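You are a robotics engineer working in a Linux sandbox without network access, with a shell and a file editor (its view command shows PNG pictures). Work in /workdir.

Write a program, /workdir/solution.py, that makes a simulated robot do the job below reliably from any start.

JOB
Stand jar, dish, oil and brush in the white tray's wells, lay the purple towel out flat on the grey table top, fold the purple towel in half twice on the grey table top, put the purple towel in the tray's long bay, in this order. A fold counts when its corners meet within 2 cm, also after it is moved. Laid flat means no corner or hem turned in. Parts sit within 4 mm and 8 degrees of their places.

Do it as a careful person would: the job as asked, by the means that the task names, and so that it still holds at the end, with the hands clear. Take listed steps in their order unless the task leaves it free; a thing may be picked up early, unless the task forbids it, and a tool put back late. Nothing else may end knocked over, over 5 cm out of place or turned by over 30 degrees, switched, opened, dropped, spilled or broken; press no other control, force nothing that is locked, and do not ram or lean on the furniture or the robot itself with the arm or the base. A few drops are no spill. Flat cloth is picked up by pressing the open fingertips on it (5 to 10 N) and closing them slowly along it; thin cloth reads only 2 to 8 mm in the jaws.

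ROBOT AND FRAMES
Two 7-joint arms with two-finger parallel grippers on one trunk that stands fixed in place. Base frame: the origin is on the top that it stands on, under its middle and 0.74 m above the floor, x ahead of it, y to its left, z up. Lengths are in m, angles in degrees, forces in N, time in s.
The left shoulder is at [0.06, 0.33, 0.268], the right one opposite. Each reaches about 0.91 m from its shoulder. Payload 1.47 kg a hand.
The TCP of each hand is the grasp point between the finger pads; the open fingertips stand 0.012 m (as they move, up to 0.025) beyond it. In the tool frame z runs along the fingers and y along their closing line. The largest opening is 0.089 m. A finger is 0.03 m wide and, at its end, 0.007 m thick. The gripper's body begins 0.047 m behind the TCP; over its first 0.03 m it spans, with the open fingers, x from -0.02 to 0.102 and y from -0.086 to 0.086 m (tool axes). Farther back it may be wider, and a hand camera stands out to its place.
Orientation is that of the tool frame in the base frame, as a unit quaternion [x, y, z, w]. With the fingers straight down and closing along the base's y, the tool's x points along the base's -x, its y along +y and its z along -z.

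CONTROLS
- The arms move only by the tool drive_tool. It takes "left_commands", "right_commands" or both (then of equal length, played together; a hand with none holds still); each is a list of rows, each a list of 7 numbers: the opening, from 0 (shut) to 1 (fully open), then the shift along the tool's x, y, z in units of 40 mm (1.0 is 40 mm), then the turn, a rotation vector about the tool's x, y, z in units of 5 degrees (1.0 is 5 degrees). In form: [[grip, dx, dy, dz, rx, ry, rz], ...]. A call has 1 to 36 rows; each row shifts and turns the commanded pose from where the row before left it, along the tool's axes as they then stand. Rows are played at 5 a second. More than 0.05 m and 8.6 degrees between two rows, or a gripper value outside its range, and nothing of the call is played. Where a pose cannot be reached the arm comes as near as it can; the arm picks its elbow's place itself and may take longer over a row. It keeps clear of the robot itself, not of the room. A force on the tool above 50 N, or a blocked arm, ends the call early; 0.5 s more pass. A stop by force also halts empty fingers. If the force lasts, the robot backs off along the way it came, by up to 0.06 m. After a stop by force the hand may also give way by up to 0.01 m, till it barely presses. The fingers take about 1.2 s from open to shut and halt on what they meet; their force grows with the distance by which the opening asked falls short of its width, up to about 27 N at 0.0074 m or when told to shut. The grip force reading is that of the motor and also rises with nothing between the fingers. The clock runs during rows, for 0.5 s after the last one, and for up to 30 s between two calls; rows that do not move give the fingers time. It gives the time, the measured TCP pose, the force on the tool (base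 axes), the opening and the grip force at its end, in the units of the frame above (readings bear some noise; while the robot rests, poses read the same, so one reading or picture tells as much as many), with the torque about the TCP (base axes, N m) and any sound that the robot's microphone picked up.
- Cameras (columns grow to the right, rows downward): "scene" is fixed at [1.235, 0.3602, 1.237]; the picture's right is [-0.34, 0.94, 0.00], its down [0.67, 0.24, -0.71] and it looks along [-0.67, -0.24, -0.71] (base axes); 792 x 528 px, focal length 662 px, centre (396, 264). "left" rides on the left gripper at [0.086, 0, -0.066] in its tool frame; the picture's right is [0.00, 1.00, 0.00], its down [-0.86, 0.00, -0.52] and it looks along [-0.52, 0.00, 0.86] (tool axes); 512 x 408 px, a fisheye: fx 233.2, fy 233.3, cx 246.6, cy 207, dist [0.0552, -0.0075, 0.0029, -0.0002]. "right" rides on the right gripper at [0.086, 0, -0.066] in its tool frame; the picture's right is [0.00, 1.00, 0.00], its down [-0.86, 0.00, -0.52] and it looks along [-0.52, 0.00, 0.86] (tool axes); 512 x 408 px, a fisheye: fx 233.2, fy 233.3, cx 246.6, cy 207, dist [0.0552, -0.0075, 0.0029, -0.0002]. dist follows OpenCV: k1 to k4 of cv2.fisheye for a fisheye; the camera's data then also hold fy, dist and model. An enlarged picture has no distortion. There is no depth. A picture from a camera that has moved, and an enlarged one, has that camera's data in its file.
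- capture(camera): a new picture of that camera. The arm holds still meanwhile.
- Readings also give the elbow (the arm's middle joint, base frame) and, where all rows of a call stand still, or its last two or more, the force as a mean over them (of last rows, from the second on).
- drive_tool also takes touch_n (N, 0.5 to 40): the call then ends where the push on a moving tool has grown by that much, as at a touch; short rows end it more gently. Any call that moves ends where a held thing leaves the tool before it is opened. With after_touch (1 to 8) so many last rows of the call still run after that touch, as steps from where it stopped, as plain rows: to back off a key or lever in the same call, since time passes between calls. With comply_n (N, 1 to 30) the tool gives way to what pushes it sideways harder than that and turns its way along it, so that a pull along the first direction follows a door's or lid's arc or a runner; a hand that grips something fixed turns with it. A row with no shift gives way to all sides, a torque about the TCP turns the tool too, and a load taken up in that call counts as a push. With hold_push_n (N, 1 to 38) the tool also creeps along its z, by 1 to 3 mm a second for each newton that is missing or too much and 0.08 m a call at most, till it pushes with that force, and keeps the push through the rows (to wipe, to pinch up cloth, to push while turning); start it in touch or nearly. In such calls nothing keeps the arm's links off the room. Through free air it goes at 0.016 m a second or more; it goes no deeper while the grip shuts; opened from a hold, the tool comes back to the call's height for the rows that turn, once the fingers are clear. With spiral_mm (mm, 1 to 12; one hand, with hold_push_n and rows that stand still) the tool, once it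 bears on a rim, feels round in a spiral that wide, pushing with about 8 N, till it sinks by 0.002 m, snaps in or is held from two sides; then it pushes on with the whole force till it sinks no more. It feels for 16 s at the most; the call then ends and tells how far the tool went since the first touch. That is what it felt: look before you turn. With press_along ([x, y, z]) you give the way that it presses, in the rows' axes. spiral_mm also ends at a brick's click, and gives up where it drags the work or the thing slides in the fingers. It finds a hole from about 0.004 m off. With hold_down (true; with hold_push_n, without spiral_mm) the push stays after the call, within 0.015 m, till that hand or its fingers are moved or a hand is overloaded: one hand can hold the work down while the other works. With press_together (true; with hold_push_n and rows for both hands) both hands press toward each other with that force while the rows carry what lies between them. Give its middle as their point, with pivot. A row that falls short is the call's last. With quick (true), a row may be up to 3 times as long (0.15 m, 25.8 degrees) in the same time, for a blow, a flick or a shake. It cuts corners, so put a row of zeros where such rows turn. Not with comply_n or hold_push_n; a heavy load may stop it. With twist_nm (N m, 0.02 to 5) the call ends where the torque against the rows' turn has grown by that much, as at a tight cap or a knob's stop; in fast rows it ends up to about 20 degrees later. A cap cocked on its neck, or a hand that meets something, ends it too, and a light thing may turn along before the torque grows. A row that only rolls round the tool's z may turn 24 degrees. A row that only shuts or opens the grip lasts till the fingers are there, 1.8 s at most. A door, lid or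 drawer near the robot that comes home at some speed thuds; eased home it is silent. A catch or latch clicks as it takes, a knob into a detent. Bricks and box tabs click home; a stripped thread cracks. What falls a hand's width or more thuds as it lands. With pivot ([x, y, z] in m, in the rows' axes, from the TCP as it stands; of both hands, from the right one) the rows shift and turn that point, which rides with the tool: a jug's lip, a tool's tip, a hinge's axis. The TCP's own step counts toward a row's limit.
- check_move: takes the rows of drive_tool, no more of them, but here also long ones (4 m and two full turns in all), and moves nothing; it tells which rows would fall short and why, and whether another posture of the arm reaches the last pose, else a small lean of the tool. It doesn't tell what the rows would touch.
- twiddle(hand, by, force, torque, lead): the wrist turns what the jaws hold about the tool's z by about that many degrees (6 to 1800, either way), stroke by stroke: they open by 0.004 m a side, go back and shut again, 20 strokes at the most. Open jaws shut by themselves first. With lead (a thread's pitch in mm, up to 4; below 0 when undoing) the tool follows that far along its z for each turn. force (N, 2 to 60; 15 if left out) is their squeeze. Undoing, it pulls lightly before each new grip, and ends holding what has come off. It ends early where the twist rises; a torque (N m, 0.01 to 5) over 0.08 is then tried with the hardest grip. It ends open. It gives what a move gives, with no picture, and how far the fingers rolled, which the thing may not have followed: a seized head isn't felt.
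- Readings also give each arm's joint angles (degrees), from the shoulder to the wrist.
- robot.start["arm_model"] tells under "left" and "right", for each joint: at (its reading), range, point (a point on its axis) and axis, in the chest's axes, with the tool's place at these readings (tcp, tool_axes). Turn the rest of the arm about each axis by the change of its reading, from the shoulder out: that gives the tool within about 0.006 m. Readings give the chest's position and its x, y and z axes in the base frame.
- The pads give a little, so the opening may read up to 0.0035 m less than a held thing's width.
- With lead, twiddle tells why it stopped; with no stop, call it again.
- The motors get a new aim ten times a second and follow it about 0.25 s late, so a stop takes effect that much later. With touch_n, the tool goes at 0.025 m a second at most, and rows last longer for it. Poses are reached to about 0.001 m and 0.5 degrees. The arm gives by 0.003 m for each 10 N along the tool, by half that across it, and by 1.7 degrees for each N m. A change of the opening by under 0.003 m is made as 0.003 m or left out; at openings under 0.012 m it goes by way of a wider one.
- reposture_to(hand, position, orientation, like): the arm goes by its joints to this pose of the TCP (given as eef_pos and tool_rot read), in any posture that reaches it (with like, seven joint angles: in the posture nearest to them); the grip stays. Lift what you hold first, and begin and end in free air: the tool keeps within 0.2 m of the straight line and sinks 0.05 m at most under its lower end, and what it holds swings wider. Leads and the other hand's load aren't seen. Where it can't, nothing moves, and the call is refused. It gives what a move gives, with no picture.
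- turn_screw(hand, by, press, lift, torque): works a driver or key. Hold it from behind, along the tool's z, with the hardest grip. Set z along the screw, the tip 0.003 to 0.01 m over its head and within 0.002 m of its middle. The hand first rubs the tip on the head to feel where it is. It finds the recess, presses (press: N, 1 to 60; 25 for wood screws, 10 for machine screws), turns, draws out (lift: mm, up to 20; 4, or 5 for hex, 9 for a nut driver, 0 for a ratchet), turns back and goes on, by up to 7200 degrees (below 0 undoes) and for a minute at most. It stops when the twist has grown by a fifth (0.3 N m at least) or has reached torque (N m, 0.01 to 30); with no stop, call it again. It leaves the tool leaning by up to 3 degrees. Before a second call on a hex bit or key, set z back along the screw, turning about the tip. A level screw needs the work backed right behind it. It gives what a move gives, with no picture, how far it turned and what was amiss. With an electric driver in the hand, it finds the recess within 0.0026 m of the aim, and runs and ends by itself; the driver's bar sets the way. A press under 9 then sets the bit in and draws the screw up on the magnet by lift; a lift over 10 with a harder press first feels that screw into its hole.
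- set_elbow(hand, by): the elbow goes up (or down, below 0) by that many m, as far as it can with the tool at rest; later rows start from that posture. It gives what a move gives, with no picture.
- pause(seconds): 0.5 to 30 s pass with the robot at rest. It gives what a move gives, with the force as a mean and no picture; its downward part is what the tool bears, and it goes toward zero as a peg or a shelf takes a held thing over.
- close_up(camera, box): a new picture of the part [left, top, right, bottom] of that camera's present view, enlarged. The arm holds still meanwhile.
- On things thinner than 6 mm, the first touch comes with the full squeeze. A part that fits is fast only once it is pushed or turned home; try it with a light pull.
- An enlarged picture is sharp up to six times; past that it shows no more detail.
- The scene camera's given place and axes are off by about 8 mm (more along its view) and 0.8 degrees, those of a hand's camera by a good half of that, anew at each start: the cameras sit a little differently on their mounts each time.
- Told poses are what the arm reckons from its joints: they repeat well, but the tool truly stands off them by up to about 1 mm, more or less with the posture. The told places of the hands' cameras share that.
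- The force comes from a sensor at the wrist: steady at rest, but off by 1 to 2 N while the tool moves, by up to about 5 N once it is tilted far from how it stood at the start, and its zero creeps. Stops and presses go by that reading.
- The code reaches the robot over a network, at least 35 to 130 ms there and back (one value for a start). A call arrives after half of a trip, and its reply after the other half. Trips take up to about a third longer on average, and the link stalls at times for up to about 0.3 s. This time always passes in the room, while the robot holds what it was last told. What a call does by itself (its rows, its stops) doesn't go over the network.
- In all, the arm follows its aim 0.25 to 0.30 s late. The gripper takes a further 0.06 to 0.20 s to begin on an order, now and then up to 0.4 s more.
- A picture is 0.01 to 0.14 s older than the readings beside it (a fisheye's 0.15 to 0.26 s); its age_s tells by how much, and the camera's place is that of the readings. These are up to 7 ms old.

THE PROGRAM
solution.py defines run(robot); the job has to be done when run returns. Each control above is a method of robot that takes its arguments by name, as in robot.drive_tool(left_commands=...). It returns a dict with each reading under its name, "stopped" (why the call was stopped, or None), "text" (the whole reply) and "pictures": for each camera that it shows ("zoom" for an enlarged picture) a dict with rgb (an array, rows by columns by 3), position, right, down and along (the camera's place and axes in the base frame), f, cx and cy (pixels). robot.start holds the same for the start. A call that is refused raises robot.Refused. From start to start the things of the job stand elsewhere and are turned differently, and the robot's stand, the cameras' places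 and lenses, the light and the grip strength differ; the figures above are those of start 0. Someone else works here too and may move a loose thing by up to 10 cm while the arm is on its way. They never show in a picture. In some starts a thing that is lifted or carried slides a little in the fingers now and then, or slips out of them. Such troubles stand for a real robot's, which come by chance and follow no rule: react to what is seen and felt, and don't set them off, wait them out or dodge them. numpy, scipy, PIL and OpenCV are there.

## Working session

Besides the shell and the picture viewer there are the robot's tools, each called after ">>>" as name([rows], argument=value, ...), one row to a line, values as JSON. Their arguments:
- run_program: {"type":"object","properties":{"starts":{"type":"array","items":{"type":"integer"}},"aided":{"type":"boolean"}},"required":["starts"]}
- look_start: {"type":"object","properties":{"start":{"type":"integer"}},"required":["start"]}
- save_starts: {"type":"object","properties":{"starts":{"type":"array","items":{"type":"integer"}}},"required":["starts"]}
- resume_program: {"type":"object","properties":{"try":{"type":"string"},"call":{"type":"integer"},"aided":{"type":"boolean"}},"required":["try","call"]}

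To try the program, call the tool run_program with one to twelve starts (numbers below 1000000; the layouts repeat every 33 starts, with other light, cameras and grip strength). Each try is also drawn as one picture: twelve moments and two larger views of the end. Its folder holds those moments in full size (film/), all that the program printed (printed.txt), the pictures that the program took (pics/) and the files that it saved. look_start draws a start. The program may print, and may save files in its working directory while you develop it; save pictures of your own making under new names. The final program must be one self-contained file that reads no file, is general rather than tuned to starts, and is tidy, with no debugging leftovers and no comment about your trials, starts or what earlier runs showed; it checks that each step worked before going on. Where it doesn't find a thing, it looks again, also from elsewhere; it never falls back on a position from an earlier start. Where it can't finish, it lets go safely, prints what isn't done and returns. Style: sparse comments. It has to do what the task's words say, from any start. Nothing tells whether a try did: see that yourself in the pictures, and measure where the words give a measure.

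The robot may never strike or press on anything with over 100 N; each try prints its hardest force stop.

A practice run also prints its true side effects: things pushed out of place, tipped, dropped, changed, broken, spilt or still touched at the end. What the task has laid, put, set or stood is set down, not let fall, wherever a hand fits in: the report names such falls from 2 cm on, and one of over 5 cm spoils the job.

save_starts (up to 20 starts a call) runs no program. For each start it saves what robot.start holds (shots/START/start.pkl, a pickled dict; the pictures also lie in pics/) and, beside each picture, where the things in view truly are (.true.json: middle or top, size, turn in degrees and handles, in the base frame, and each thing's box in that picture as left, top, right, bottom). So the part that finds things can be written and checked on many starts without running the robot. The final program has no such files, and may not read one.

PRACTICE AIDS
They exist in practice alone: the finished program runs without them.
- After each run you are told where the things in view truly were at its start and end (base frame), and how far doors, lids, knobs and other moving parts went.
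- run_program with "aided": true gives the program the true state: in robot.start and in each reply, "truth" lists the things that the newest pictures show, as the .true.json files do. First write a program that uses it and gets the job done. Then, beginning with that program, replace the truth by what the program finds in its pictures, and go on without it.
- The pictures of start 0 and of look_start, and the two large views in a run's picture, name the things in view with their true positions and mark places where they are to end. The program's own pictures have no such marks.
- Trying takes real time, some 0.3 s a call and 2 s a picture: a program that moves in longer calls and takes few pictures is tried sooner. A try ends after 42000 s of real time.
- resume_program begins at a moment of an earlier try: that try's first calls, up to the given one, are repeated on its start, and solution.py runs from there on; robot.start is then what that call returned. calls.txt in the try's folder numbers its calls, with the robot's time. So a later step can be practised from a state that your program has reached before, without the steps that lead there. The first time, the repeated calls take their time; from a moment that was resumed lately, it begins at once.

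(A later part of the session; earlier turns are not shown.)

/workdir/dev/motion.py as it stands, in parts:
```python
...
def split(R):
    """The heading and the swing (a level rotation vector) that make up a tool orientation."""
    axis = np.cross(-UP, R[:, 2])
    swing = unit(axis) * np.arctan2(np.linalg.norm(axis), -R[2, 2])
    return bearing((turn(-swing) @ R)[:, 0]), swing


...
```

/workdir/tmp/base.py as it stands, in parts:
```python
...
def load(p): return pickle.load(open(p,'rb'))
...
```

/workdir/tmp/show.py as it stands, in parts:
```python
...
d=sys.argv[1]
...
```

```bash
cd /workdir && cat dev/colours.py dev/things.py tmp/base.py tmp/t_items.py dev/e20.py dev/dbg0.py
```

```text
# ---------------------------------------------------------------- colours

# Shades of each material against the table's grey: log red/green, log blue/green, log brightness, their spreads.
SHADES = {
    "table": [(0, 0, 0, .03, .03, .2), (0.02, -0.02, -0.7, .06, .06, .35)],
    "white": [(0.03, -0.04, 0.35, .04, .05, .15)],
    "board": [(0.26, -0.05, 0.3, .05, .04, .15), (0.42, -0.08, -0.2, .08, .05, .3)],
    "towel": [(0.55, 0.75, -0.1, .15, .2, .4)],
    "black": [(0.0, 0.0, -1.4, .12, .12, .25)],
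    "gold": [(0.35, -0.65, -0.5, .1, .15, .35), (0.5, -0.6, -0.2, .1, .15, .35)],
    "blue": [(-0.25, 0.22, -0.1, .1, .07, .25), (-0.03, 0.15, 0, .06, .05, .2)],
    "amber": [(0.35, -1.2, 0, .12, .25, .3)],
    "copper": [(0.47, -0.28, -0.2, .1, .08, .35)],
    "bristle": [(0.13, 0.03, 0.3, .04, .03, .2)],
}


def tints(rgb):
    r, g, b = np.moveaxis(np.log(np.asarray(rgb, np.float32) + 12), -1, 0)
    return np.stack([r - g, b - g, (r + g + b) / 3], -1)


def table_grey(view, tray):
    points = Grid(TABLE[0], TABLE[1], 0.006).points(0)
    bare = view.sees(points, 3) & ~view.behind_hand(points)
    bare &= (np.abs(off_tray(tray, points)) > TRAY_HALF + 0.01).any(-1)
    tint = tints(view.sample(points))[bare]
    tint = tint[(np.abs(tint[:, :2]) < 0.17).all(1) & (tint[:, 2] > 3.8)]
    return np.median(tint, axis=0) if len(tint) > 30 else vec(0, 0, 4.9)


def classify(view, tray):
    """Gives the view, for each material, a map of the chance that a pixel shows it."""
    tint = (tints(cv2.GaussianBlur(view.rgb, (0, 0), 0.8)) - table_grey(view, tray)).astype(np.float32)
    like = {}
    for name, shades in SHADES.items():
        like[name] = sum((1 + (((tint - s[:3]) / s[3:]) ** 2).sum(-1) / 8) ** -5.5 / s[3:].prod()
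                         for s in np.array(shades, np.float32)) / len(shades)
    total = sum(like.values())
    view.chance = {name: (x / total).astype(np.float32) for name, x in like.items()}
    return view


# ---------------------------------------------------------------- the small things

TABLE = (vec(-0.16, -0.64), vec(0.615, 0.54))
BOARD_TOP = 0.006

# Outlines from the foot up: height, radius and the materials that may show on the way to that point.
OUTLINES = {
    "jar": [(0, 0, None), (0, .025, None), (.026, .025, None), (.038, .025, "gold copper"), (.038, 0, "gold")],
    "dish": [(0, 0, None), (0, .017, "blue"), (.030, .018, "blue"), (.030, 0, "blue")],
    "oil": [(0, 0, None), (0, .0125, "amber gold"), (.015, .013, "amber gold"), (.035, .013, "amber gold label"),
            (.043, .013, "amber gold"), (.048, .0077, "amber gold"), (.060, .0077, "black"), (.061, .005, "black"),
            (.076, .005, "black"), (.076, 0, "black")],
    "brush": [(0, 0, None), (0, .0105, "copper gold"), (.040, .0105, "copper gold"), (.063, .0145, "bristle"),
              (.072, .011, "bristle"), (.076, 0, "bristle")],
}
MARKS = {"jar": ("gold", 0.035, 0.02), "dish": ("blue", 0.015, 0.015),
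         "oil": ("amber", 0.023, 0.012), "brush": ("copper", 0.02, 0.01)}


class Thing:
    """A thing that is round about its axis; a pose is its foot and the direction to its top."""

    def __init__(self, name):
        self.name, self.foot, self.axis = name, None, UP
        outline = OUTLINES[name]
        self.rings = np.array([o[:2] for o in outline])
        self.height, self.radius = self.rings.max(0)
        skin, self.paints = [], []
        for (h0, r0, _), (h1, r1, paint) in zip(outline, outline[1:]):
            length, pitch = np.hypot(h1 - h0, r1 - r0), self.radius / 6 + 0.001
            n = int(length / pitch) + 1
            for t in (np.arange(n) + 0.5) / n:
                r, m = r0 + t * (r1 - r0), int(2 * np.pi * (r0 + t * (r1 - r0)) / pitch) + 2
                for c, s in way((np.arange(m) + 0.38 * len(skin)) * 360 / m).T:
                    normal = vec(c * (h1 - h0), s * (h1 - h0), r0 - r1) / length
                    skin.append((r * c, r * s, h0 + t * (h1 - h0), *normal, r / m * length / n))
                    self.paints.append(paint)
        self.skin, self.paints = np.array(skin), np.array(self.paints, object)

    @property
    def middle(self):
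        return self.foot + self.axis * self.height / 2

    @property
    def stands(self):
        return self.axis[2] > 0.8

    @staticmethod
    def frames(axes):
        a = np.cross(axes, vec(0.7, 0.1, 0.71))
        a /= np.linalg.norm(a, axis=-1, keepdims=True)
        return np.stack([a, np.cross(axes, a), axes], -2)

    def points(self):
        return self.foot + self.skin[:, :3] @ self.frames(self.axis)

    def lowest(self, feet, axes):
        rise = axes[..., 2:]
        return feet[..., 2] + (self.rings[:, 0] * rise - self.rings[:, 1] * np.sqrt(1.000001 - rise ** 2)).min(-1)

    def match(self, views, feet, axes, thin=1):
        """For each pose, from -1 to 1, how well the pictures show the thing's colours where they ought to be."""
        frames = self.frames(axes)
        hit, whole = np.zeros(len(feet)), np.zeros(len(feet))
        for paint in sorted(set(self.paints) - {None}):
            skin = self.skin[self.paints == paint][::thin]
            points, normals = feet[:, None] + skin[:, :3] @ frames, skin[:, 3:6] @ frames
            for view in views:
                if paint not in view.cache:
                    shown = sum(view.chance[m] if m != "label" else 0.6 * view.chance["white"] for m in paint.split())
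                    view.cache[paint] = cv2.GaussianBlur(2 * shown - 1, (0, 0), 1.0)
                to_eye = view.origin - feet - axes * self.height / 2
                to_eye /= np.linalg.norm(to_eye, axis=1, keepdims=True)
                area = np.maximum(np.einsum("nkd,nd->nk", normals, to_eye), 0) * skin[:, 6]
                open_view = view.sees(points, 1) & ~view.behind_hand(points)
                hit += (area * open_view * view.sample(points, view.cache[paint])).sum(1)
                whole += (area * (0.7 + 0.3 * open_view)).sum(1)
        return hit / whole

    def refine(self, views, foot, axis, floor=(0.0, BOARD_TOP), reach=0.005, rounds=9, upright=False):
        """The best pose near this one that rests between two heights, and its match."""
        random = np.random.default_rng(0)
        mean = np.concatenate([foot + axis * self.height / 2, axis])
        spread = vec(reach, reach, reach / 2, *[0 if upright else reach * 25] * 3)
        for k in range(rounds):
            x = mean + spread * random.standard_normal((60, 6)) * (np.arange(60) > 0)[:, None]
            x[:, 3:] /= np.linalg.norm(x[:, 3:], axis=1, keepdims=True)
            low = self.lowest(x[:, :3] - x[:, 3:] * self.height / 2, x[:, 3:])
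            x[:, 2] += np.clip(low, *floor) - low
            fit = self.match(views, x[:, :3] - x[:, 3:] * self.height / 2, x[:, 3:], 2 if k < rounds - 3 else 1)
            best = x[np.argsort(-fit)[:8]]
            mean, spread = best.mean(0), 0.45 * spread + 0.55 * best.std(0)
        axis = unit(mean[3:])
        return mean[:3] - axis * self.height / 2, axis, float(fit.max())

    def search(self, views):
        """The best pose anywhere on the table, and its match."""
        material, mark, size = MARKS[self.name]
        grid = Grid(TABLE[0], TABLE[1], 0.003)
        ways = [UP] + [at(way(a), 0) for a in range(0, 360, 15)]
        found = []
        for axes, z in ((np.array(ways[:1]), mark + 0.003), (np.array(ways[1:]), self.radius)):
            points = grid.points(z)
            seen = [v.sees(points, 1) & ~v.behind_hand(points) for v in views]
            votes = sum(v.sample(points, v.chance[material]) * s for v, s in zip(views, seen)) / (sum(seen) + 0.5)
            votes = cv2.GaussianBlur(votes, (0, 0), 0.6 * size / grid.cell)
            peaks = np.argwhere((votes == ndimage.maximum_filter(votes, 9)) & (votes > max(0.08, 0.35 * votes.max())))
            shifts = np.array([(x, y, 0) for x in (-0.006, 0, 0.006) for y in (-0.006, 0, 0.006)])
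            tried = []
            for i, j in sorted(peaks, key=lambda p: -votes[p[0], p[1]])[:5]:
                turned = np.repeat(axes, len(shifts), 0)
                feet = points[i, j] + np.tile(shifts, (len(axes), 1)) - turned * mark
                fit = self.match(views, feet, turned, 3)
                tried.append((fit.max(), feet[fit.argmax()], turned[fit.argmax()]))
            for _, foot, axis in sorted(tried, key=lambda t: -t[0])[:2]:
                foot, axis, fit = self.refine(views, foot, axis)
                found.append((foot, axis, fit - (0.15 if axis[2] < 0.8 and self.height < 0.05 else 0)))
        return max(found, key=lambda f: f[2], default=(None, UP, -1.0))
import pickle,glob,sys,time
exec(open('/workdir/dev/motion.py').read()); exec(open('/workdir/dev/cam.py').read())
np.set_printoptions(precision=4, suppress=True, linewidth=200)
def load(p): return pickle.load(open(p,'rb'))
def tr(d,n):
    for t in d.get('truth') or []:
        if t['name']==n: return t
exec(open('/workdir/dev/tray.py').read())
def mkview(d,fix=np.zeros(6)):
    h=d['cam']; S=d['state']
    return View(d['pic'],fix,None if h=='scene' else (Rotation.from_quat(S[h+'_tool_rot']).as_matrix(),S[h+'_grip_width']))
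NAMES={'jar':'hand cream jar','dish':'dappen dish','oil':'cuticle oil bottle','brush':'dust brush'}
def truths(D):
    T={}
    for d in D:
        for t in d.get('truth') or []: T.setdefault(t['name'],t)
    return T
def fv(d): return mkview(d,d['fix'])
exec(open('/workdir/dev/colours.py').read()); exec(open('/workdir/dev/things.py').read())
TRAY0=vec(0.39,0.25,0)
exec(open('/workdir/tmp/base.py').read())
out={}
for f in sorted(glob.glob('/workdir/runs/03[56]_start*/views.pkl')):
    D=load(f); T=truths(D); V=[classify(fv(d),TRAY0) for d in D if d['tag']=='items' and d['pic']['rgb'].shape[0]==512]
    line=f.split('/')[-2]; t0=time.time()
    for n in NAMES:
        th=Thing(n); foot,ax,q=th.search(V); t=T[NAMES[n]]
        if foot is None: line+=f' | {n} none'; continue
        e=(foot+ax*th.height/2-vec(*t['centre']))*1000
        line+=' | %s %.2f e%4.0f%4.0f%4.0f tilt%3.0f/%2d'%(n[:3],q,*e,np.degrees(np.arccos(ax[2])),t['tilt'])
        out[f,n]=(foot,ax,q,e)
    print(line,'%.1fs'%(time.time()-t0))
pickle.dump(out,open('/workdir/tmp/fits.pkl','wb'))
class Rec(TrayWork):
    D=[]; tag=''
    def call(self,name,**a):
        o=super().call(name,**a)
        if o.get('stopped') or 'leant' in o['text'] or 'short' in o['text']: print('!!',name,o.get('stopped'),[l for l in o['text'].split('\n') if 'leant' in l or 'short' in l])
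        if name in('capture','close_up'):
            self.D.append(dict(tag=self.tag,cam=a['camera'],pic=list(o['pictures'].values())[0],truth=o.get('truth'),state={k:v for k,v in self.state.items() if k!='truth'},fix=self.fix.get(a['camera'])))
        return o
def run(robot):
    A=Rec(robot)
    try:
        A.park('right'); A.tag='find'; A.find_tray(); A.tag='cal'; A.calibrate('left'); pass
        A.tag='move'; home=A.move_tray(WORK_POSE); print('now',A.tray,A.state['time'])
        A.tag='wells'
        for hd in (90,-90):
            w=on_tray(A.tray,(0,0.133)); A.look('left',w,0.14,hd,0,at(w,0.017),120)
        A.park('left'); A.tag='cal'; A.calibrate('right'); pass
        A.tag='items'
        for xy,hd,l in (((0.33,-0.27),105,22),((0.35,-0.38),0,0),((0.31,-0.49),-105,22)):
            A.look('right',xy,0.22,hd,l,vec(0.26,-0.38,0.02),135)
        A.tag='towel'; A.look('right',(0.46,-0.37),0.25,0)
    finally:
        pickle.dump(A.D,open('views.pkl','wb'))

import time, pickle
np.set_printoptions(precision=4, suppress=True, linewidth=200)
```

```bash
cd /workdir && cat dev/dbg.py
```

```text
import time, pickle
np.set_printoptions(precision=4, suppress=True, linewidth=200)
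def truth(o,n):
    for t in o.get('truth') or []:
        if t['name']==n: return t
def proj(c,P):
    d=np.array(P)-c['position']; x,y,z=d@c['right'],d@c['down'],d@c['along']
    return c['cx']+c['f']*x/z, c['cy']+c['f']*y/z
def zoomto(A,P,size,tag=''):
    c=SC[0]
    u,v=proj(c,P); w=size*c['f']/np.linalg.norm(np.array(P)-c['position'])*0.75
    box=[int(max(0,u-w)),int(max(0,v-w*2/3)),int(min(791,u+w)),int(min(527,v+w*2/3))]
    o=A.robot.close_up(camera='scene',box=box)
    t=truth(o,'purple towel')
    if t: print(tag,'TOWEL',t['centre'],'top',t['top_z'],'open',t['lies_open'])
    return t
SC=[dict(position=vec(1.235,0.3602,1.237),right=vec(-0.3351,0.9422,0),down=vec(0.6661,0.2369,-0.7073),along=vec(-0.6664,-0.237,-0.707),f=661.6,cx=396,cy=264)]
def st(A,tag,*hs):
    s=A.state
    print(tag,'t',s['time'],s.get('stopped') and s['stopped'][:60],*[(h,s[h+'_eef_pos'],'F',s[h+'_wrist_force'],'w',s[h+'_grip_width'],'j',s[h+'_joint angles']) for h in hs])
def pinch(A,h,xy,heading,w=0.05,push=8,lean=0,toward=0,steps=8,z=0.08):
    R=tool(heading,lean,toward)
    A.follow({h:[(at(xy,z),R,w),(at(xy,0.042),R,w)]})
    A.go(h,at(xy,0.005),touch_n=3); st(A,'touch',h)
    A.fingers({h:0},steps=steps,rest=2,hold_push_n=push); st(A,'closed',h)
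    return A.width(h)>0.002
def topview(A,h,xy,z=0.3,heading=0):
    R=tool(heading,25,heading)
    cam=R@vec(0.086,0,-0.066)
    A.go(h,at(xy,z+0.1)-cam,R)
    o=A.robot.capture(camera=h)
    t=truth(o,'purple towel')
    if t: print('TOP',t['centre'],'own',t['own_corners'],'top',t['top_z'],'open',t['lies_open'])
    return t
def purple0(rgb):
    f=rgb.astype(np.float32)+4
    r,g,b=f[...,0],f[...,1],f[...,2]
    return (np.minimum(r/g-1,(b/g-1)/1.6)).astype(np.float32)
def outline0(pic,z=0.004):
    v=View(pic); G=Grid((0.0,-0.66),(0.7,0.3),0.001)
    m=(v.sample(G.points(z),purple0(cv2.GaussianBlur(v.rgb,(0,0),0.7)))>0.12).astype(np.uint8)
    cs,_=cv2.findContours(m,cv2.RETR_EXTERNAL,cv2.CHAIN_APPROX_NONE)
    return G.metres(max(cs,key=cv2.contourArea)[:,0])
def corner0(P,c):
    i=int(np.argmin(np.linalg.norm(P-c[:2],axis=1))); n=len(P)
    return [unit(P[(i+s*45)%n]-P[(i+s*10)%n]) for s in (1,-1)]
def edgepinch(A,h,c,e,o,pref,s=0.022,inset=0.008,**kw):
    n=perp(e); n=n if n@o>0 else -n
    hd=min((bearing(e),bearing(-e)),key=lambda a:abs(wrap(a-pref)))
    print('edgepinch',c,e,n,hd)
    pinch(A,h,c[:2]+s*e+inset*n,hd,**kw); return hd
def lay2(A,yl,yr,Rl,Rr,length,x0,x1,speed=0.15):
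    zt=length+0.045
    pts=[(x0,zt),(x0-0.04,zt-0.045),(x1+0.03,0.05),(x1,0.034)]
    A.follow({'left':[(vec(x,yl,z),Rl) for x,z in pts],'right':[(vec(x,yr,z),Rr) for x,z in pts]},speed); st(A,'laid','left','right')
def letgo(A,hs,w=0.04):
    A.fingers({h:w for h in hs},steps=3,rest=1)
    A.follow({h:[(A.pos(h)+vec(0,0,0.09),A.rot(h))] for h in hs})
def pinch2(A,spots,push=8,steps=8,z0=0.031):
    A.follow({h:[(at(xy,0.09),R,w),(at(xy,z0),R,w)] for h,(xy,R,w) in spots.items()}); st(A,'down',*spots)
    A.fingers({h:0 for h in spots},steps=steps,rest=2,hold_push_n=push); st(A,'closed',*spots)
def jaws(A,h):
    A.robot.close_up(camera=h,box=[186,200,306,320])
def gaps(t):
    C=np.array(t['own_corners']); print('  corners mm',np.round(C*1000).astype(int).tolist(),'spread %.0f'%(1000*np.linalg.norm(C[:,None,:2]-C[None,:,:2],axis=-1).max()))
def gaps0(t):
    C=np.array(t['own_corners']); print('  gaps mm',{f'{i}{j}':(np.round((C[i]-C[j])*1000).astype(int).tolist()) for i in range(4) for j in range(i) if np.linalg.norm(C[i]-C[j])<0.08})
def sweep_pose(spot,n,hd,lean,w,z):
    """TCP so that the inner pad's tip is at spot, height z"""
    R=tool(hd,lean,bearing(n)); y=R[:,1]*np.sign(R[:2,1]@n)
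    return at(spot,z)-y*w/2-R[:,2]*tip_reach(w),R
def sweep(A,specs,push=8,steps=10):
    # spec: spot (inner pad), n, heading, w0, w_end, lean0, lean1, z, pin
    A.follow({h:[(sweep_pose(s['spot'],s['n'],s['hd'],s['l0'],s['w'],0.07)[0],tool(s['hd'],s['l0'],bearing(s['n'])),s['w']),sweep_pose(s['spot'],s['n'],s['hd'],s['l0'],s['w'],s['z']+0.001)] for h,s in specs.items()}); st(A,'down',*specs)
    P={}
    for h,s in specs.items():
        P[h]=[]
        for k in range(1,steps+1):
            f=k/steps; w=s['w']*(1-f); we=max(w,s['we'])
            l=s['l0']+(s['l1']-s['l0'])*((s['w']-we)/(s['w']-s['we']))**2
            p,R=sweep_pose(s['spot']-s['n']*(1-s['pin'])*(s['w']-we)/2,s['n'],s['hd'],l,we,s['z']+0.001)
            P[h].append((p,R,w))
        P[h]+=[P[h][-1]]*2
    A.follow(P,hold_push_n=push); st(A,'closed',*specs)
def tipat(p,z,R): return at(p,z)-R[:,2]*0.025,R
def scoop(A,specs,push=8,steps=10):
    # spot, n, hd, w, we (closed width), t (pile under inner finger), lmax
    def pose(s,w,dz=0):
        w=max(w,s['we']); l=min(np.degrees(np.arcsin(min(1,s['t']/(w+0.007)))),s['lmax'])
        p,R=sweep_pose(s['spot'],s['n'],s['hd'],l,w,(w+0.007)*np.sin(np.radians(l))+dz); return p,R
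    A.follow({h:[pose(s,s['w'],0.06)+(s['w'],),pose(s,s['w'],0.001)] for h,s in specs.items()}); st(A,'down',*specs)
    P={h:[pose(s,s['w']*(1-k/steps),0.001)+(s['w']*(1-k/steps),) for k in list(range(1,steps+1))+[steps]*2] for h,s in specs.items()}
    A.follow(P,hold_push_n=push); st(A,'closed',*specs)
def release(A,hs,w):
    A.fingers({h:w for h in hs},steps=2,rest=2)
    A.follow({h:[(A.pos(h)-A.rot(h)[:,2]*0.04,A.rot(h)),(A.pos(h)-A.rot(h)[:,2]*0.04+UP*0.08,tool(split(A.rot(h))[0]))] for h in hs},0.1)
def fold1(A,C,D=0.030,s=0.024):
    e=unit(C[3]-C[0]); n=perp(e); n=n if n[0]<0 else -n
    hd={'left':bearing(e),'right':bearing(-e)}
    E={'left':e,'right':-e}; far={'left':C[0],'right':C[3]}; near={'left':C[1],'right':C[2]}
    A.settle('right',at(far['right'],0.15),tool(hd['right']));A.settle('left',at(far['left'],0.15),tool(hd['left']))
    scoop(A,{h:dict(spot=far[h]+s*E[h]+n*D,n=n,hd=hd[h],w=0.048,we=0.008,t=0.004,lmax=20) for h in HANDS})
    back=bearing(-n)
    p0={h:far[h]+s*E[h]+n*(D-0.004) for h in HANDS}; p1={h:near[h]+s*E[h]-n*(D-0.005) for h in HANDS}
    prof=[(0.05,0.035,-10,0.001),(0.22,0.075,0,0.002),(0.5,0.10,3,0.003),(0.78,0.07,5,0.003),(0.98,0.035,5,0.003),(1,0.014,5,0.002)]
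    def path(h,prof): return [tipat(p0[h]+(p1[h]-p0[h])*f-E[h]*sx,z,tool(hd[h],l,back)) for f,z,l,sx in prof]
    A.follow({h:path(h,prof) for h in HANDS},0.1); st(A,'end',*HANDS)
    gaps(zoomto(A,vec(0.40,-0.2,0.0),0.45))
    release(A,HANDS,0.022)
    t=zoomto(A,vec(0.40,-0.2,0.0),0.4); gaps(t); return t
def fold2(A,C,s=0.04,D=0.036,short=0.03,lean=25,apex=0.16,zend=0.024):
    a=(C[2]+C[3])/2; b=(C[0]+C[1])/2
    n=unit(b-a); e=-perp(n)
    hd=bearing(e); h='right'
    A.go('left',vec(0.35,0.3,0.25),tool(-20))
    scoop(A,{'right':dict(spot=a+e*s+n*D,n=n,hd=hd,w=0.054,we=0.014,t=0.008,lmax=22)})
    p0=a+e*s+n*(D-0.007); p1=b+e*s-n*short
    back=bearing(-n)
    prof=[(0.04,0.045,-15),(0.22,0.72*apex,0),(0.5,apex,0.4*lean),(0.75,0.7*apex,0.8*lean),(0.93,0.055,lean),(1,zend,lean)]
    def path(prof): return [tipat(p0+(p1-p0)*f,z,tool(hd,l,back)) for f,z,l in prof]
    A.follow({'right':path(prof[:3])},0.1); st(A,'mid','right')
    zoomto(A,vec(0.40,-0.15,0.05),0.35)
    A.follow({'right':path(prof[3:])},0.1); st(A,'end','right')
    gaps(zoomto(A,vec(0.40,-0.1,0.0),0.3))
    release(A,['right'],0.03)
    t=zoomto(A,vec(0.40,-0.1,0.0),0.3); gaps(t); return t
def own(t): return np.array(t['own_corners'])[:,:2]
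def fold2r(A,C,s=0.04,D=0.036,short=0.028,lean=50,apex=0.16,zend=0.022,lmax=30):
    b=(C[2]+C[3])/2; a=(C[0]+C[1])/2
    n=unit(b-a); e=perp(n)
    hd=bearing(e); h='right'
    A.go('left',vec(0.35,0.35,0.25),tool(0))
    A.settle(h,at(a,0.15),tool(hd))
    scoop(A,{'right':dict(spot=a+e*s+n*D,n=n,hd=hd,w=0.054,we=0.014,t=0.008,lmax=lmax)})
    p0=a+e*s+n*(D-0.007); p1=b+e*s-n*short
    back=bearing(-n)
    prof=[(0.04,0.045,-20),(0.22,0.72*apex,0),(0.5,apex,0.4*lean),(0.75,0.7*apex,0.8*lean),(0.93,0.055,lean),(1,zend,lean)]
    def path(prof): return [tipat(p0+(p1-p0)*f,z,tool(hd,l,back)) for f,z,l in prof]
    A.follow({'right':path(prof)},0.1); st(A,'end','right')
    gaps(zoomto(A,at(b-n*0.07+e*0.06,0.03),0.3))
    R=A.rot(h); y=R[:,1]*np.sign(R[2,1])
    A.go(h,A.pos(h)+y*0.009,R,0.024,speed=0.03); A.fingers({h:0.024},rest=1)
    A.follow({h:[(A.pos(h)-A.rot(h)[:,2]*0.04,A.rot(h)),(A.pos(h)-A.rot(h)[:,2]*0.04+UP*0.08,tool(hd))]},0.1)
    t=zoomto(A,at(b-n*0.07+e*0.06,0.0),0.25); gaps(t); return t
def unhand(A,h,w):
    R=A.rot(h); y=R[:,1]*np.sign(R[2,1])
    A.go(h,A.pos(h)+y*(w-A.width(h))/2,R,w,speed=0.03); A.fingers({h:w},rest=1)
    A.follow({h:[(A.pos(h)-R[:,2]*0.04,R),(A.pos(h)-R[:,2]*0.04+UP*0.08,tool(split(R)[0]))]},0.1)
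def fold2b(A,C,s=0.055,D=0.036,short=0.028,lean=50,apex=0.16,zend=0.022,lmax=30,drag=0.06):
    a=(C[2]+C[3])/2; b=(C[0]+C[1])/2
    n=unit(b-a); e=-perp(n)
    hd=bearing(e); h='right'
    A.go('left',vec(0.35,0.35,0.25),tool(0))
    A.settle(h,at(a,0.15),tool(hd))
    scoop(A,{'right':dict(spot=a+e*s+n*D,n=n,hd=hd,w=0.054,we=0.010,t=0.009,lmax=lmax)})
    p0=a+e*s+n*(D-0.007)
    if drag:
        A.follow({h:[tipat(p0-n*0.005,0.022,tool(hd,lmax,bearing(n))),tipat(p0-n*drag,0.022,tool(hd,lmax,bearing(n)))]},0.06)
        p0=p0-n*drag
        t=zoomto(A,vec(0.40,-0.25,0.0),0.4); gaps(t); C=own(t); b=(C[0]+C[1])/2
    p1=b+e*s-n*short
    back=bearing(-n)
    prof=[(0.04,0.045,-20),(0.22,0.72*apex,0),(0.5,apex,0.4*lean),(0.75,0.8*apex,0.8*lean),(0.93,zend+0.035,lean),(1,zend,lean)]
    def path(prof): return [tipat(p0+(p1-p0)*f,z,tool(hd,l,back)) for f,z,l in prof]
    A.follow({'right':path(prof)},0.1); st(A,'end','right')
    gaps(zoomto(A,at(b-n*0.07+e*0.06,0.03),0.3))
    unhand(A,h,0.024)
    A.go('right',vec(0.35,-0.5,0.25),tool(0))
    t=zoomto(A,at(b-n*0.07+e*0.06,0.0),0.25); gaps(t); return t
def carryB(A,t,s=0.075,D=0.04,lmax=35,lean=40):
    C=own(t); K=np.array(t['corners'])[:,:2]; K=K[np.argsort(K[:,0])]
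    near=K[:2][np.argsort(-K[:2,1])]; e=unit(near[1]-near[0]); n=perp(e); c=C.mean(0); h='left'
    c=c+n*np.min((C-c)@n)
    hd=bearing(-e)
    hd=bearing(e)
    A.settle(h,at(c+e*s,0.15),tool(hd))
    scoop(A,{h:dict(spot=c+e*s+n*D,n=n,hd=hd,w=0.06,we=0.018,t=0.013,lmax=lmax)})
    zoomto(A,at(c+n*0.06+e*0.08,0.02),0.3)
    p=c+e*s
    A.follow({h:[tipat(p+n*0.035,0.05,tool(hd,lmax,bearing(n))),tipat(p+n*0.06,0.11,tool(hd,15,bearing(n))),tipat(p+n*0.07,0.17,tool(hd))]},0.1); st(A,'up',h)
    gaps(zoomto(A,at(p+n*0.07,0.1),0.3))
    u=vec(np.sin(np.radians(-98)),-np.cos(np.radians(-98))); bay=vec(0.276,0.243)
    n2=perp(u); e2=-perp(n2)
    hd2=bearing(e2)
    print('n2',n2,'e2',e2)
    def T(d,z,l): return tipat(bay-n2*d+e2*(s-0.104),z,tool(hd2,l,bearing(n2)))
    A.follow({h:[T(-0.05,0.17,0)]},0.15); st(A,'over',h)
    gaps(zoomto(A,at(bay,0.1),0.4))
    A.follow({h:[T(-0.05,0.125,10),T(-0.02,0.10,20),T(0.015,0.06,lean),T(0.035,0.03,lean),T(0.036,0.017,lean)]},0.08); st(A,'laid',h)
    gaps(zoomto(A,at(bay,0.03),0.4))
    unhand(A,h,0.034)
    t=zoomto(A,at(bay,0.03),0.35); gaps(t); print(t)
def gather(A,h,c,hd,w=0.08,push=9,t=0.014):
    R=tool(hd)
    A.follow({h:[(at(c,0.11),R,w),(at(c,t+tip_reach(w)),R,w)]},0.12); st(A,'down',h)
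    P=[(at(c,t+tip_reach(w*f)),R,w*f) for f in list(np.linspace(1,0,15))+[0,0]]
    A.follow({h:P},hold_push_n=push); st(A,'closed',h)
def spread(A,h,c,hd,floor,w=0.08,t=0.014):
    R=tool(hd); w0=A.width(h)
    A.go(h,at(c,floor+t+0.025),R,speed=0.06); st(A,'set',h)
    A.opening[h]=w0
    A.follow({h:[(at(c,floor+t+tip_reach(x)),R,x) for x in list(np.linspace(w0,w,10))+[w,w]]}); st(A,'spread',h)
    A.go(h,at(c,0.15),speed=0.1)
def crease_of(t):
    C=own(t).mean(0); K=np.array(t['corners'])[:,:2]; d=np.linalg.norm(K-C,axis=1); o=np.argsort(d)
    c=K[o[2:]].mean(0); return c,unit(K[o[:2]].mean(0)-c)
def carryC(A,h,t,to,n2,D=0.04,tt=0.015,lmax=40,lean=40,push=8,side=-1):
    c,n=crease_of(t); hd=bearing(side*perp(n))
    A.go(h,at(c,0.15),tool(hd))
    scoop(A,{h:dict(spot=c+n*D,n=n,hd=hd,w=D+0.024,we=0.014,t=tt,lmax=lmax)},push=push)
    gaps(zoomto(A,at(c+n*0.08,0.02),0.25))
    b=bearing(n)
    A.follow({h:[tipat(c+n*0.035,0.05,tool(hd,lmax,b)),tipat(c+n*0.07,0.14,tool(hd,20,b)),tipat(c+n*0.11,0.21,tool(hd))]},0.1); st(A,'up',h)
    gaps(zoomto(A,at(c+n*0.1,0.11),0.3))
    hd2=bearing(side*perp(n2))
    def T(d,z,l): return tipat(to-n2*d,z,tool(hd2,l,bearing(n2)))
    A.follow({h:[T(-0.07,0.21,0),T(-0.06,0.19,10),T(-0.02,0.155,20),T(0.03,0.10,lean),T(0.065,0.04,lean),T(0.072,0.014,lean)]},0.1); st(A,'laid',h)
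    unhand(A,h,0.04)
    A.go(h,at(to-n2*0.2,0.2))
    t=zoomto(A,at(to,0.01),0.25); gaps(t); return t
def spine_of(t):
    C=own(t).mean(0); K=np.array(t['corners'])[:,:2]; i=int(np.argmin(np.linalg.norm(K-C,axis=1)))
    nb=[K[(i+1)%4],K[(i-1)%4]]; nb.sort(key=lambda p:np.linalg.norm(p-K[i]))
    a0,a1=nb[0],K[(i+2)%4]; c=(a0+a1)/2; n=perp(unit(a1-a0)); n=n if n@(K[i]-c)>0 else -n
    return c,n
def carryA(A,h,t,to,n2,floor=0.004,D=0.042,tt=0.016,lmax=40,lean=50,push=8,side=-1,zc=0.14):
    c,n=spine_of(t); hd=bearing(side*perp(n)); print('spine',c,n,hd)
    A.settle(h,at(c,0.15),tool(hd))
    scoop(A,{h:dict(spot=c+n*D,n=n,hd=hd,w=D+0.024,we=0.014,t=tt,lmax=lmax)},push=push)
    gaps(zoomto(A,at(c+n*0.07,0.02),0.25))
    b=bearing(n)
    A.follow({h:[tipat(c+n*0.033,0.04,tool(hd,lmax,b)),tipat(c+n*0.045,zc,tool(hd,lean,b))]},0.08); st(A,'up',h)
    gaps(zoomto(A,at(c+n*0.07,0.08),0.3))
    hd2=bearing(side*perp(n2))
    def T(d,z,l): return tipat(to-n2*d,z+floor,tool(hd2,l,bearing(n2)))
    A.follow({h:[T(-0.03,zc,lean)]},0.12); st(A,'over',h)
    gaps(zoomto(A,at(to,0.08),0.35))
    A.follow({h:[T(-0.025,0.11,lean),T(0.01,0.07,lean),T(0.034,0.035,lean),T(0.036,0.014,lean)]},0.06); st(A,'laid',h)
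    gaps(zoomto(A,at(to,0.01),0.3))
    unhand(A,h,0.04)
    A.go(h,A.pos(h)+UP*0.1)
    t=zoomto(A,at(to,0.01),0.3); gaps(t); return t
def hem_of(t):
    C=own(t); c=C.mean(0); K=np.array(t['corners'])[:,:2]; i=int(np.argmin(np.linalg.norm(K-c,axis=1)))
    nb=[K[(i+1)%4],K[(i-1)%4]]; nb.sort(key=lambda p:np.linalg.norm(p-K[i]))
    n=unit(nb[1]-K[i]+K[(i+2)%4]-nb[0]); e=perp(n); e=e if e@(nb[0]-c)>0 else -e
    return c+n*np.max((C-c)@n),n,e
def carryD(A,h,t,to,n2,floor=0.004,s=0.05,inset=0.012,w=0.06,tt=0.014,push=9,side=1):
    c,n,e=hem_of(t); hd=bearing(side*perp(n)); print('hem',c,n,e,hd)
    p=c+e*s+n*(inset+w/2)
    A.settle(h,at(p,0.15),tool(hd))
    gather(A,h,p,hd,w,push,tt)
    gaps(zoomto(A,at(p,0.02),0.25))
    A.follow({h:[tipat(p+n*0.01,0.06,tool(hd)),tipat(p+n*0.06,0.15,tool(hd)),tipat(p+n*0.07,0.2,tool(hd))]},0.1); st(A,'up',h)
    gaps(zoomto(A,at(p+n*0.07,0.11),0.3))
    hd2=bearing(side*perp(n2)); e2=perp(n2)*np.sign(perp(n)@e)
    def T(d,z,l=0): return tipat(to-n2*d+e2*(s-0.069),z+floor,tool(hd2,l,bearing(n2)))
    A.follow({h:[T(-0.08,0.2)]},0.12); st(A,'over',h)
    gaps(zoomto(A,at(to,0.1),0.35))
    A.follow({h:[T(-0.08,0.165),T(-0.03,0.135),T(0.03,0.085),T(0.062,0.045)]},0.08); st(A,'laid',h)
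    gaps(zoomto(A,at(to,0.01),0.3))
    spread(A,h,T(0.055,0)[0][:2],hd2,floor,w+0.005,tt+0.002)
    A.go(h,A.pos(h)+UP*0.1)
    t=zoomto(A,at(to,0.01),0.3); gaps(t); return t
def dragC(A,h,t,legs,final,floor=0.004,D=0.036,tt=0.015,lmax=30,lean=30,push=6,side=-1,zc=0.09,L=0.115,Lflat=0.135,look=True):
    c,n=crease_of(t); hd=bearing(side*perp(n))
    A.settle(h,at(c,0.15),tool(hd))
    scoop(A,{h:dict(spot=c+n*D,n=n,hd=hd,w=D+0.024,we=0.014,t=tt,lmax=lmax)},push=push)
    P=c+n*(D-0.008+Lflat); th=bearing(-n)
    def T(P,th,z,L,l): return tipat(P+way(th)*L,z,tool(bearing(side*perp(-way(th))),l,th+180))
    A.follow({h:[T(P,th,0.03,Lflat,lmax),T(P,th,zc,L,lean)]},0.06)
    gaps(zoomto(A,at(P,0.04),0.3))
    for Q in legs:
        th2=th+wrap((bearing(Q-P) if np.ndim(Q) else Q)-th)
        W=[T(P,a,zc,L,lean) for a in np.linspace(th,th2,2+int(abs(th2-th)/8))[1:]]; th=th2
        if np.ndim(Q): P=Q; W.append(T(P,th,zc,L,lean))
        A.follow({h:W},0.08); st(A,'leg',h)
        gaps(zoomto(A,at(P,0.04),0.35))
    A.follow({h:[T(final,th,0.04,Lflat-0.003,lean),T(final,th,0.014+floor,Lflat,lean)]},0.06); st(A,'laid',h)
    unhand(A,h,0.04)
    A.go(h,A.pos(h)+UP*0.1)
    t=zoomto(A,at(P,0.01),0.35); gaps(t); return t
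def tips(spot,n,hd,gap,zi,zo):
    """inner pad tip at (spot,zi); outer finger `gap` away (level), lowest point at zo"""
    l=np.arctan2(zi-zo,gap)
    for _ in range(5): l=np.arctan2(zi-zo-0.007*max(np.sin(l),0),gap)
    w=gap/np.cos(l)
    p,R=sweep_pose(spot,n,hd,np.degrees(l),w,zi); return p,R,w
def trayto(A,H,goal=0):
    t=truth(A.robot.close_up(camera="scene",box=[350,250,620,480]),"manicure tray"); c,yaw=vec(*t["centre"][:2]),t["yaw"]
    def pose(c,yaw,z=0.031): return at(c+way(yaw)*0.0975,z),tool(yaw+90)
    A.settle('left',*pose(c,yaw,0.15))
    A.follow({"left":[pose(c,yaw,0.1)+(0.025,),pose(c,yaw)+(0.025,)]})
    A.fingers({"left":0},rest=1)
    A.follow({"left":[pose(H,yaw)]+[pose(H,a) for a in np.linspace(yaw,goal,20)]},0.08)
    A.fingers({"left":0.025},rest=1); A.go("left",A.pos("left")+UP*0.15)
def dragIn(A,t,H,D=0.036,tt=0.015,lean=20,push=6,zc=0.06,yend=0.05,w=0.04,side=-1):
    h='left'; c,n=crease_of(t); hd=bearing(side*perp(n)); print('crease',c,n,hd)
    A.settle(h,at(c,0.15),tool(hd))
    scoop(A,{h:dict(spot=c+n*D,n=n,hd=hd,w=D+0.024,we=0.014,t=tt,lmax=lean)},push=push)
    gaps(zoomto(A,at(c+n*0.1,0.02),0.3))
    def T(p,z,n): return tipat(p,z,tool(bearing(side*perp(n)),lean,bearing(n)))
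    p=c+n*(D-0.008); n2=vec(0,-1)
    A.follow({h:[T(p,0.03,n),T(p-n*0.03,0.035,n),T(vec(H[0],-0.03),0.04,n2)]},0.08); st(A,'drag',h)
    gaps(zoomto(A,vec(H[0],-0.12,0.02),0.3))
    A.follow({h:[T(vec(H[0],0.02),zc,n2),T(H+vec(0,yend-0.06),zc,n2)]},0.08); st(A,'drag',h)
    gaps(zoomto(A,vec(H[0],0.15,0.02),0.35))
    A.follow({h:[T(H+vec(0,yend-0.01),0.04,n2),T(H+vec(0,yend),0.016,n2)]},0.06); st(A,'laid',h)
    gaps(zoomto(A,vec(H[0],0.2,0.02),0.3))
    unhand(A,h,w)
    A.go(h,vec(0.3,0.5,0.25))
    t=zoomto(A,vec(H[0],0.2,0.02),0.3); gaps(t); print(t['corners']); return t
def fold2c(A,C,s=0.07,D=0.036,short=0.02,lean=50,apex=0.16,zend=0.022,lmax=30,yaw=0,over=0.0,t=0.008):
    b=(C[2]+C[3])/2; a=(C[0]+C[1])/2
    n=unit(b-a); e=perp(n)
    hd=bearing(e); h='right'
    A.go('left',vec(0.35,0.45,0.25),tool(0))
    A.settle(h,at(a,0.15),tool(hd))
    scoop(A,{'right':dict(spot=a+e*s+n*D,n=n,hd=hd,w=D+0.018,we=0.012,t=t,lmax=lmax)})
    p0=a+e*s+n*(D-0.007); p1=b+e*s-n*short
    back=bearing(-n)
    prof=[(0.04,0.045,-20),(0.22,0.72*apex,0),(0.5,apex,0.4*lean),(0.75,0.7*apex,0.8*lean),(0.93+over,0.055,lean),(1+over,zend+0.012,lean),(1,zend,lean)]
    def path(prof): return [tipat(p0+(p1-p0)*f,z,tool(hd+yaw*f,l,back+yaw*f)) for f,z,l in prof]
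    A.follow({'right':path(prof)},0.1); st(A,'end','right')
    gaps(zoomto(A,at(b-n*0.09+e*0.07,0.03),0.24))
    unhand(A,h,0.024)
    A.go('right',vec(0.35,-0.55,0.25),tool(0))
    t=zoomto(A,at(b-n*0.09+e*0.07,0.01),0.22); gaps(t); print(t['corners']); return t
def dragIn(A,t,H,D=0.036,tt=0.015,lean=20,dlean=-15,push=6,zc=0.06,yend=0.05,w=0.04,side=1,zl=0.02):
    h='left'; c,n=crease_of(t); hd=bearing(side*perp(n)); print('crease',c,n,hd)
    A.settle(h,at(c,0.15),tool(hd))
    scoop(A,{h:dict(spot=c+n*D,n=n,hd=hd,w=D+0.024,we=0.014,t=tt,lmax=lean)},push=push)
    def T(p,z,n,l=dlean): return tipat(p,z,tool(bearing(side*perp(n)),l,bearing(n)))
    p=c+n*(D-0.008); n2=vec(0,-1)
    A.follow({h:[T(p,0.025,n,lean),T(p-n*0.01,0.03,n),T(p-n*0.04,0.035,n),T(vec(H[0],-0.03),0.04,n2)]},0.08); st(A,'drag',h)
    gaps(zoomto(A,vec(H[0],-0.12,0.02),0.3))
    A.follow({h:[T(vec(H[0],0.02),zc,n2),T(H+vec(0,yend-0.06),zc,n2)]},0.08); st(A,'drag',h)
    gaps(zoomto(A,vec(H[0],0.15,0.02),0.35))
    A.follow({h:[T(H+vec(0,yend-0.01),0.04,n2),T(H+vec(0,yend),zl,n2)]},0.06); st(A,'laid',h)
    gaps(zoomto(A,vec(H[0],0.2,0.02),0.3))
    R=A.rot(h); A.go(h,A.pos(h)+vec(0,0.012,0),R,w,speed=0.03); A.fingers({h:w},rest=1); A.go(h,A.pos(h)+UP*0.1,speed=0.1)
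    A.go(h,vec(0.3,0.5,0.25))
    t=zoomto(A,vec(H[0],0.2,0.02),0.3); gaps(t); print(t['corners']); return t
```

```bash
cd /workdir && python3 - <<'E'
import json,glob
for s in range(33):
    f=glob.glob(f'shots/{s}/pics/*scene*.true.json') or glob.glob(f'shots/{s}/*scene*.true.json')
    T=json.load(open(f[0]))
    if s==0: print(json.dumps(T)[:2500])
    T=T if isinstance(T,list) else T.get('things')
    line=f'{s:2d} '
    for t in T:
        if t['name'] in('hand cream jar','dappen dish','cuticle oil bottle','dust brush'):
            c=t['centre']; line+=' | %s %.3f %.3f %.3f t%2d'%(t['name'].split()[-1][:3],*c,t.get('tilt',-1))
    print(line)
E
ls runs | tail -30
```

```text
{"time_s": 0.0, "things": [{"name": "manicure tray", "centre": [0.312, 0.238, 0.009], "size": [0.2, 0.35, 0.018], "yaw": -98.0, "tilt": 0, "foot_top_z": [0.0, 0.018], "box": [402, 300, 538, 442]}, {"name": "hand cream jar", "centre": [0.237, -0.255, 0.024], "size": [0.05, 0.05, 0.038], "yaw": 22.0, "tilt": 13, "foot_top_z": [-0.002, 0.05], "box": [282, 274, 304, 298]}, {"name": "dappen dish", "centre": [0.228, -0.388, 0.02], "size": [0.036, 0.036, 0.03], "yaw": -107.0, "tilt": 20, "foot_top_z": [-0.002, 0.042], "box": [241, 264, 255, 280]}, {"name": "cuticle oil bottle", "centre": [0.316, -0.495, 0.044], "size": [0.026, 0.026, 0.076], "yaw": 0.0, "tilt": 0, "foot_top_z": [0.006, 0.082], "box": [187, 267, 200, 293]}, {"name": "dust brush", "centre": [0.199, -0.51, 0.013], "size": [0.029, 0.029, 0.076], "yaw": -85.0, "tilt": 86, "foot_top_z": [-0.009, 0.035], "box": [204, 244, 221, 269]}, {"name": "purple towel", "centre": [0.48, -0.365, 0.022], "corners": [[0.403, -0.446, 0.005], [0.48, -0.478, 0.003], [0.597, -0.316, 0.003], [0.4, -0.291, 0.027]], "top_z": 0.053, "own_corners": [[0.4, -0.291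, 0.027], [0.607, -0.33, 0.004], [0.48, -0.478, 0.003], [0.477, -0.289, 0.007]], "lies_open": 0.27, "box": [165, 314, 250, 399]}, {"name": "grey table top", "top": [0.225, -0.05, 0.0], "size": [1.18, 0.78], "yaw": 90.0}, {"name": "tray's long bay", "top": [0.276, 0.243, 0.004], "size": [0.19, 0.266], "yaw": -98.0}]}
 0  | jar 0.237 -0.255 0.024 t13 | dis 0.228 -0.388 0.020 t20 | bot 0.316 -0.495 0.044 t 0 | bru 0.199 -0.510 0.013 t86
 1  | jar 0.305 -0.239 0.024 t14 | dis 0.221 -0.237 0.019 t17 | bot 0.240 -0.321 0.044 t 0 | bru 0.353 -0.425 0.012 t86
 2  | jar 0.268 -0.288 0.025 t 0 | dis 0.299 -0.407 0.021 t 0 | bot 0.247 -0.351 0.044 t 0 | bru 0.174 -0.485 0.012 t86
 3  | jar 0.303 -0.252 0.024 t13 | dis 0.298 -0.496 0.021 t 0 | bot 0.290 -0.441 0.044 t 0 | bru 0.214 -0.353 0.038 t 0
 4  | jar 0.225 -0.280 0.025 t 0 | dis 0.232 -0.465 0.020 t20 | bot 0.210 -0.355 0.044 t 0 | bru 0.296 -0.449 0.044 t 0
 5  | jar 0.303 -0.233 0.024 t14 | dis 0.294 -0.327 0.021 t 0 | bot 0.236 -0.318 0.044 t 0 | bru 0.242 -0.455 0.044 t 0
 6  | jar 0.309 -0.330 0.023 t11 | dis 0.208 -0.439 0.019 t16 | bot 0.221 -0.290 0.044 t 0 | bru 0.263 -0.440 0.044 t 0
 7  | jar 0.214 -0.238 0.024 t13 | dis 0.239 -0.335 0.021 t 0 | bot 0.340 -0.420 0.013 t90 | bru 0.216 -0.474 0.044 t 0
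 8  | jar 0.284 -0.233 0.023 t11 | dis 0.275 -0.400 0.021 t 0 | bot 0.224 -0.480 0.044 t 0 | bru 0.290 -0.303 0.044 t 0
 9  | jar 0.224 -0.309 0.025 t 0 | dis 0.245 -0.386 0.021 t 0 | bot 0.181 -0.524 0.013 t90 | bru 0.318 -0.395 0.038 t 0
10  | jar 0.272 -0.260 0.025 t 0 | dis 0.221 -0.374 0.021 t 0 | bot 0.179 -0.241 0.013 t90 | bru 0.297 -0.463 0.044 t 0
11  | jar 0.287 -0.246 0.025 t 0 | dis 0.237 -0.384 0.021 t 0 | bot 0.174 -0.322 0.013 t90 | bru 0.267 -0.531 0.012 t86
12  | jar 0.244 -0.257 0.025 t 0 | dis 0.214 -0.489 0.020 t19 | bot 0.300 -0.347 0.044 t 0 | bru 0.308 -0.413 0.038 t 0
13  | jar 0.282 -0.257 0.025 t 0 | dis 0.325 -0.374 0.020 t21 | bot 0.181 -0.234 0.013 t90 | bru 0.318 -0.489 0.044 t 0
14  | jar 0.292 -0.235 0.025 t 0 | dis 0.239 -0.367 0.021 t 0 | bot 0.356 -0.312 0.013 t90 | bru 0.309 -0.501 0.012 t86
15  | jar 0.302 -0.238 0.025 t 0 | dis 0.233 -0.407 0.019 t14 | bot 0.304 -0.319 0.044 t 0 | bru 0.299 -0.478 0.044 t 0
16  | jar 0.298 -0.252 0.025 t 0 | dis 0.228 -0.389 0.020 t19 | bot 0.245 -0.446 0.044 t 0 | bru 0.224 -0.290 0.044 t 0
17  | jar 0.237 -0.250 0.025 t 0 | dis 0.213 -0.384 0.020 t19 | bot 0.353 -0.345 0.013 t90 | bru 0.349 -0.274 0.012 t86
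18  | jar 0.307 -0.345 0.025 t 0 | dis 0.311 -0.460 0.021 t 0 | bot 0.179 -0.325 0.013 t90 | bru 0.167 -0.514 0.013 t86
19  | jar 0.316 -0.345 0.024 t14 | dis 0.265 -0.410 0.021 t 0 | bot 0.166 -0.447 0.013 t90 | bru 0.349 -0.418 0.012 t86
20  | jar 0.320 -0.243 0.024 t13 | dis 0.213 -0.476 0.019 t17 | bot 0.286 -0.333 0.044 t 0 | bru 0.181 -0.337 0.012 t86
21  | jar 0.224 -0.236 0.023 t11 | dis 0.293 -0.352 0.021 t 0 | bot 0.233 -0.357 0.044 t 0 | bru 0.232 -0.412 0.044 t 0
22  | jar 0.259 -0.338 0.025 t 0 | dis 0.215 -0.422 0.018 t14 | bot 0.377 -0.452 0.015 t86 | bru 0.268 -0.475 0.044 t 0
23  | jar 0.214 -0.500 0.024 t13 | dis 0.262 -0.411 0.021 t 0 | bot 0.354 -0.372 0.014 t88 | bru 0.314 -0.533 0.013 t86
24  | jar 0.212 -0.280 0.024 t13 | dis 0.282 -0.425 0.021 t 0 | bot 0.173 -0.387 0.013 t90 | bru 0.179 -0.439 0.012 t86
25  | jar 0.251 -0.285 0.025 t 0 | dis 0.299 -0.411 0.021 t 0 | bot 0.300 -0.360 0.044 t 0 | bru 0.239 -0.440 0.044 t 0
26  | jar 0.249 -0.253 0.025 t 0 | dis 0.293 -0.378 0.021 t 0 | bot 0.226 -0.328 0.044 t 0 | bru 0.232 -0.462 0.044 t 0
27  | jar 0.247 -0.271 0.025 t 0 | dis 0.221 -0.358 0.019 t16 | bot 0.307 -0.391 0.044 t 0 | bru 0.304 -0.503 0.038 t 0
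28  | jar 0.307 -0.238 0.025 t 0 | dis 0.311 -0.386 0.021 t 0 | bot 0.225 -0.389 0.044 t 0 | bru 0.181 -0.283 0.012 t86
29  | jar 0.225 -0.282 0.025 t 0 | dis 0.255 -0.377 0.021 t 0 | bot 0.369 -0.329 0.014 t88 | bru 0.175 -0.433 0.012 t86
30  | jar 0.209 -0.308 0.023 t11 | dis 0.316 -0.461 0.020 t21 | bot 0.360 -0.350 0.013 t90 | bru 0.179 -0.484 0.013 t86
31  | jar 0.230 -0.280 0.025 t 0 | dis 0.260 -0.370 0.021 t 0 | bot 0.364 -0.292 0.025 t70 | bru 0.365 -0.411 0.016 t82
32  | jar 0.288 -0.258 0.025 t 0 | dis 0.214 -0.263 0.019 t14 | bot 0.359 -0.324 0.013 t90 | bru 0.370 -0.480 0.016 t82
023_start0
024_start0
025_start0
026_start0
027_start0
028_start0
029_start0
029_start1
029_start2
029_start3
030_start0
031_start0
032_start0
033_start0
034_start0
035_start0
035_start1
035_start2
036_start11
036_start13
036_start17
036_start20
036_start21
036_start23
036_start24
036_start28
036_start30
036_start31
036_start4
036_start7
```

```bash
cd /workdir && cat tmp/show.py && python3 - <<'E'
exec(open('/workdir/tmp/base.py').read())
ims=[]
for f in sorted(glob.glob('/workdir/runs/03[56]_start*/views.pkl'))[:12]:
    D=load(f); V=[d for d in D if d['tag']=='items']
    ims.append(cv2.resize(V[1]['pic']['rgb'],(448,448)))
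    print(f,[d['pic']['rgb'].shape for d in V])
M=np.vstack([np.hstack(ims[i:i+4]) for i in (0,4,8)])
cv2.imwrite('tmp/a.jpg',M[...,::-1])
E
```

```text
import sys,glob,os; sys.path.insert(0,'/workdir/tmp')
from montage import *
# usage: show.py rundir [filter] [cols] [scale] [from] [to]
d=sys.argv[1]
if d=='last': d=sorted(glob.glob('/workdir/runs/*'))[-1]
flt=sys.argv[2] if len(sys.argv)>2 else ''
cols=int(sys.argv[3]) if len(sys.argv)>3 else 3
sc=float(sys.argv[4]) if len(sys.argv)>4 else 0.6
fs=[f for f in sorted(glob.glob(d+'/pics/*.png'),key=lambda f:int(os.path.basename(f).split('_')[0])) if not os.path.basename(f).startswith('000_') and any(x in os.path.basename(f) for x in flt.split(','))]
if len(sys.argv)>5: fs=fs[int(sys.argv[5]):int(sys.argv[6]) if len(sys.argv)>6 else None]
print(len(fs),'pictures')
cv2.imwrite('/workdir/tmp/a.jpg',montage([cv2.resize(cv2.imread(f),None,fx=sc,fy=sc,interpolation=cv2.INTER_AREA) for f in fs],cols,[os.path.basename(f)[:-4] for f in fs]))
/workdir/runs/035_start0/views.pkl [(408, 512, 3), (512, 512, 3), (408, 512, 3), (512, 512, 3), (408, 512, 3), (512, 512, 3)]
/workdir/runs/035_start1/views.pkl [(408, 512, 3), (512, 512, 3), (408, 512, 3), (512, 512, 3), (408, 512, 3), (512, 512, 3)]
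/workdir/runs/035_start2/views.pkl [(408, 512, 3), (512, 512, 3), (408, 512, 3), (512, 512, 3), (408, 512, 3), (512, 512, 3)]
/workdir/runs/036_start11/views.pkl [(512, 512, 3), (512, 512, 3), (512, 512, 3)]
/workdir/runs/036_start13/views.pkl [(512, 512, 3), (512, 512, 3), (512, 512, 3)]
/workdir/runs/036_start17/views.pkl [(512, 512, 3), (512, 512, 3), (512, 512, 3)]
/workdir/runs/036_start20/views.pkl [(512, 512, 3), (512, 512, 3), (512, 512, 3)]
/workdir/runs/036_start21/views.pkl [(512, 512, 3), (512, 512, 3), (512, 512, 3)]
/workdir/runs/036_start23/views.pkl [(512, 512, 3), (512, 512, 3), (512, 512, 3)]
/workdir/runs/036_start24/views.pkl [(512, 512, 3), (512, 512, 3), (512, 512, 3)]
/workdir/runs/036_start28/views.pkl [(512, 512, 3), (512, 512, 3), (512, 512, 3)]
/workdir/runs/036_start30/views.pkl [(512, 512, 3), (512, 512, 3), (512, 512, 3)]
```

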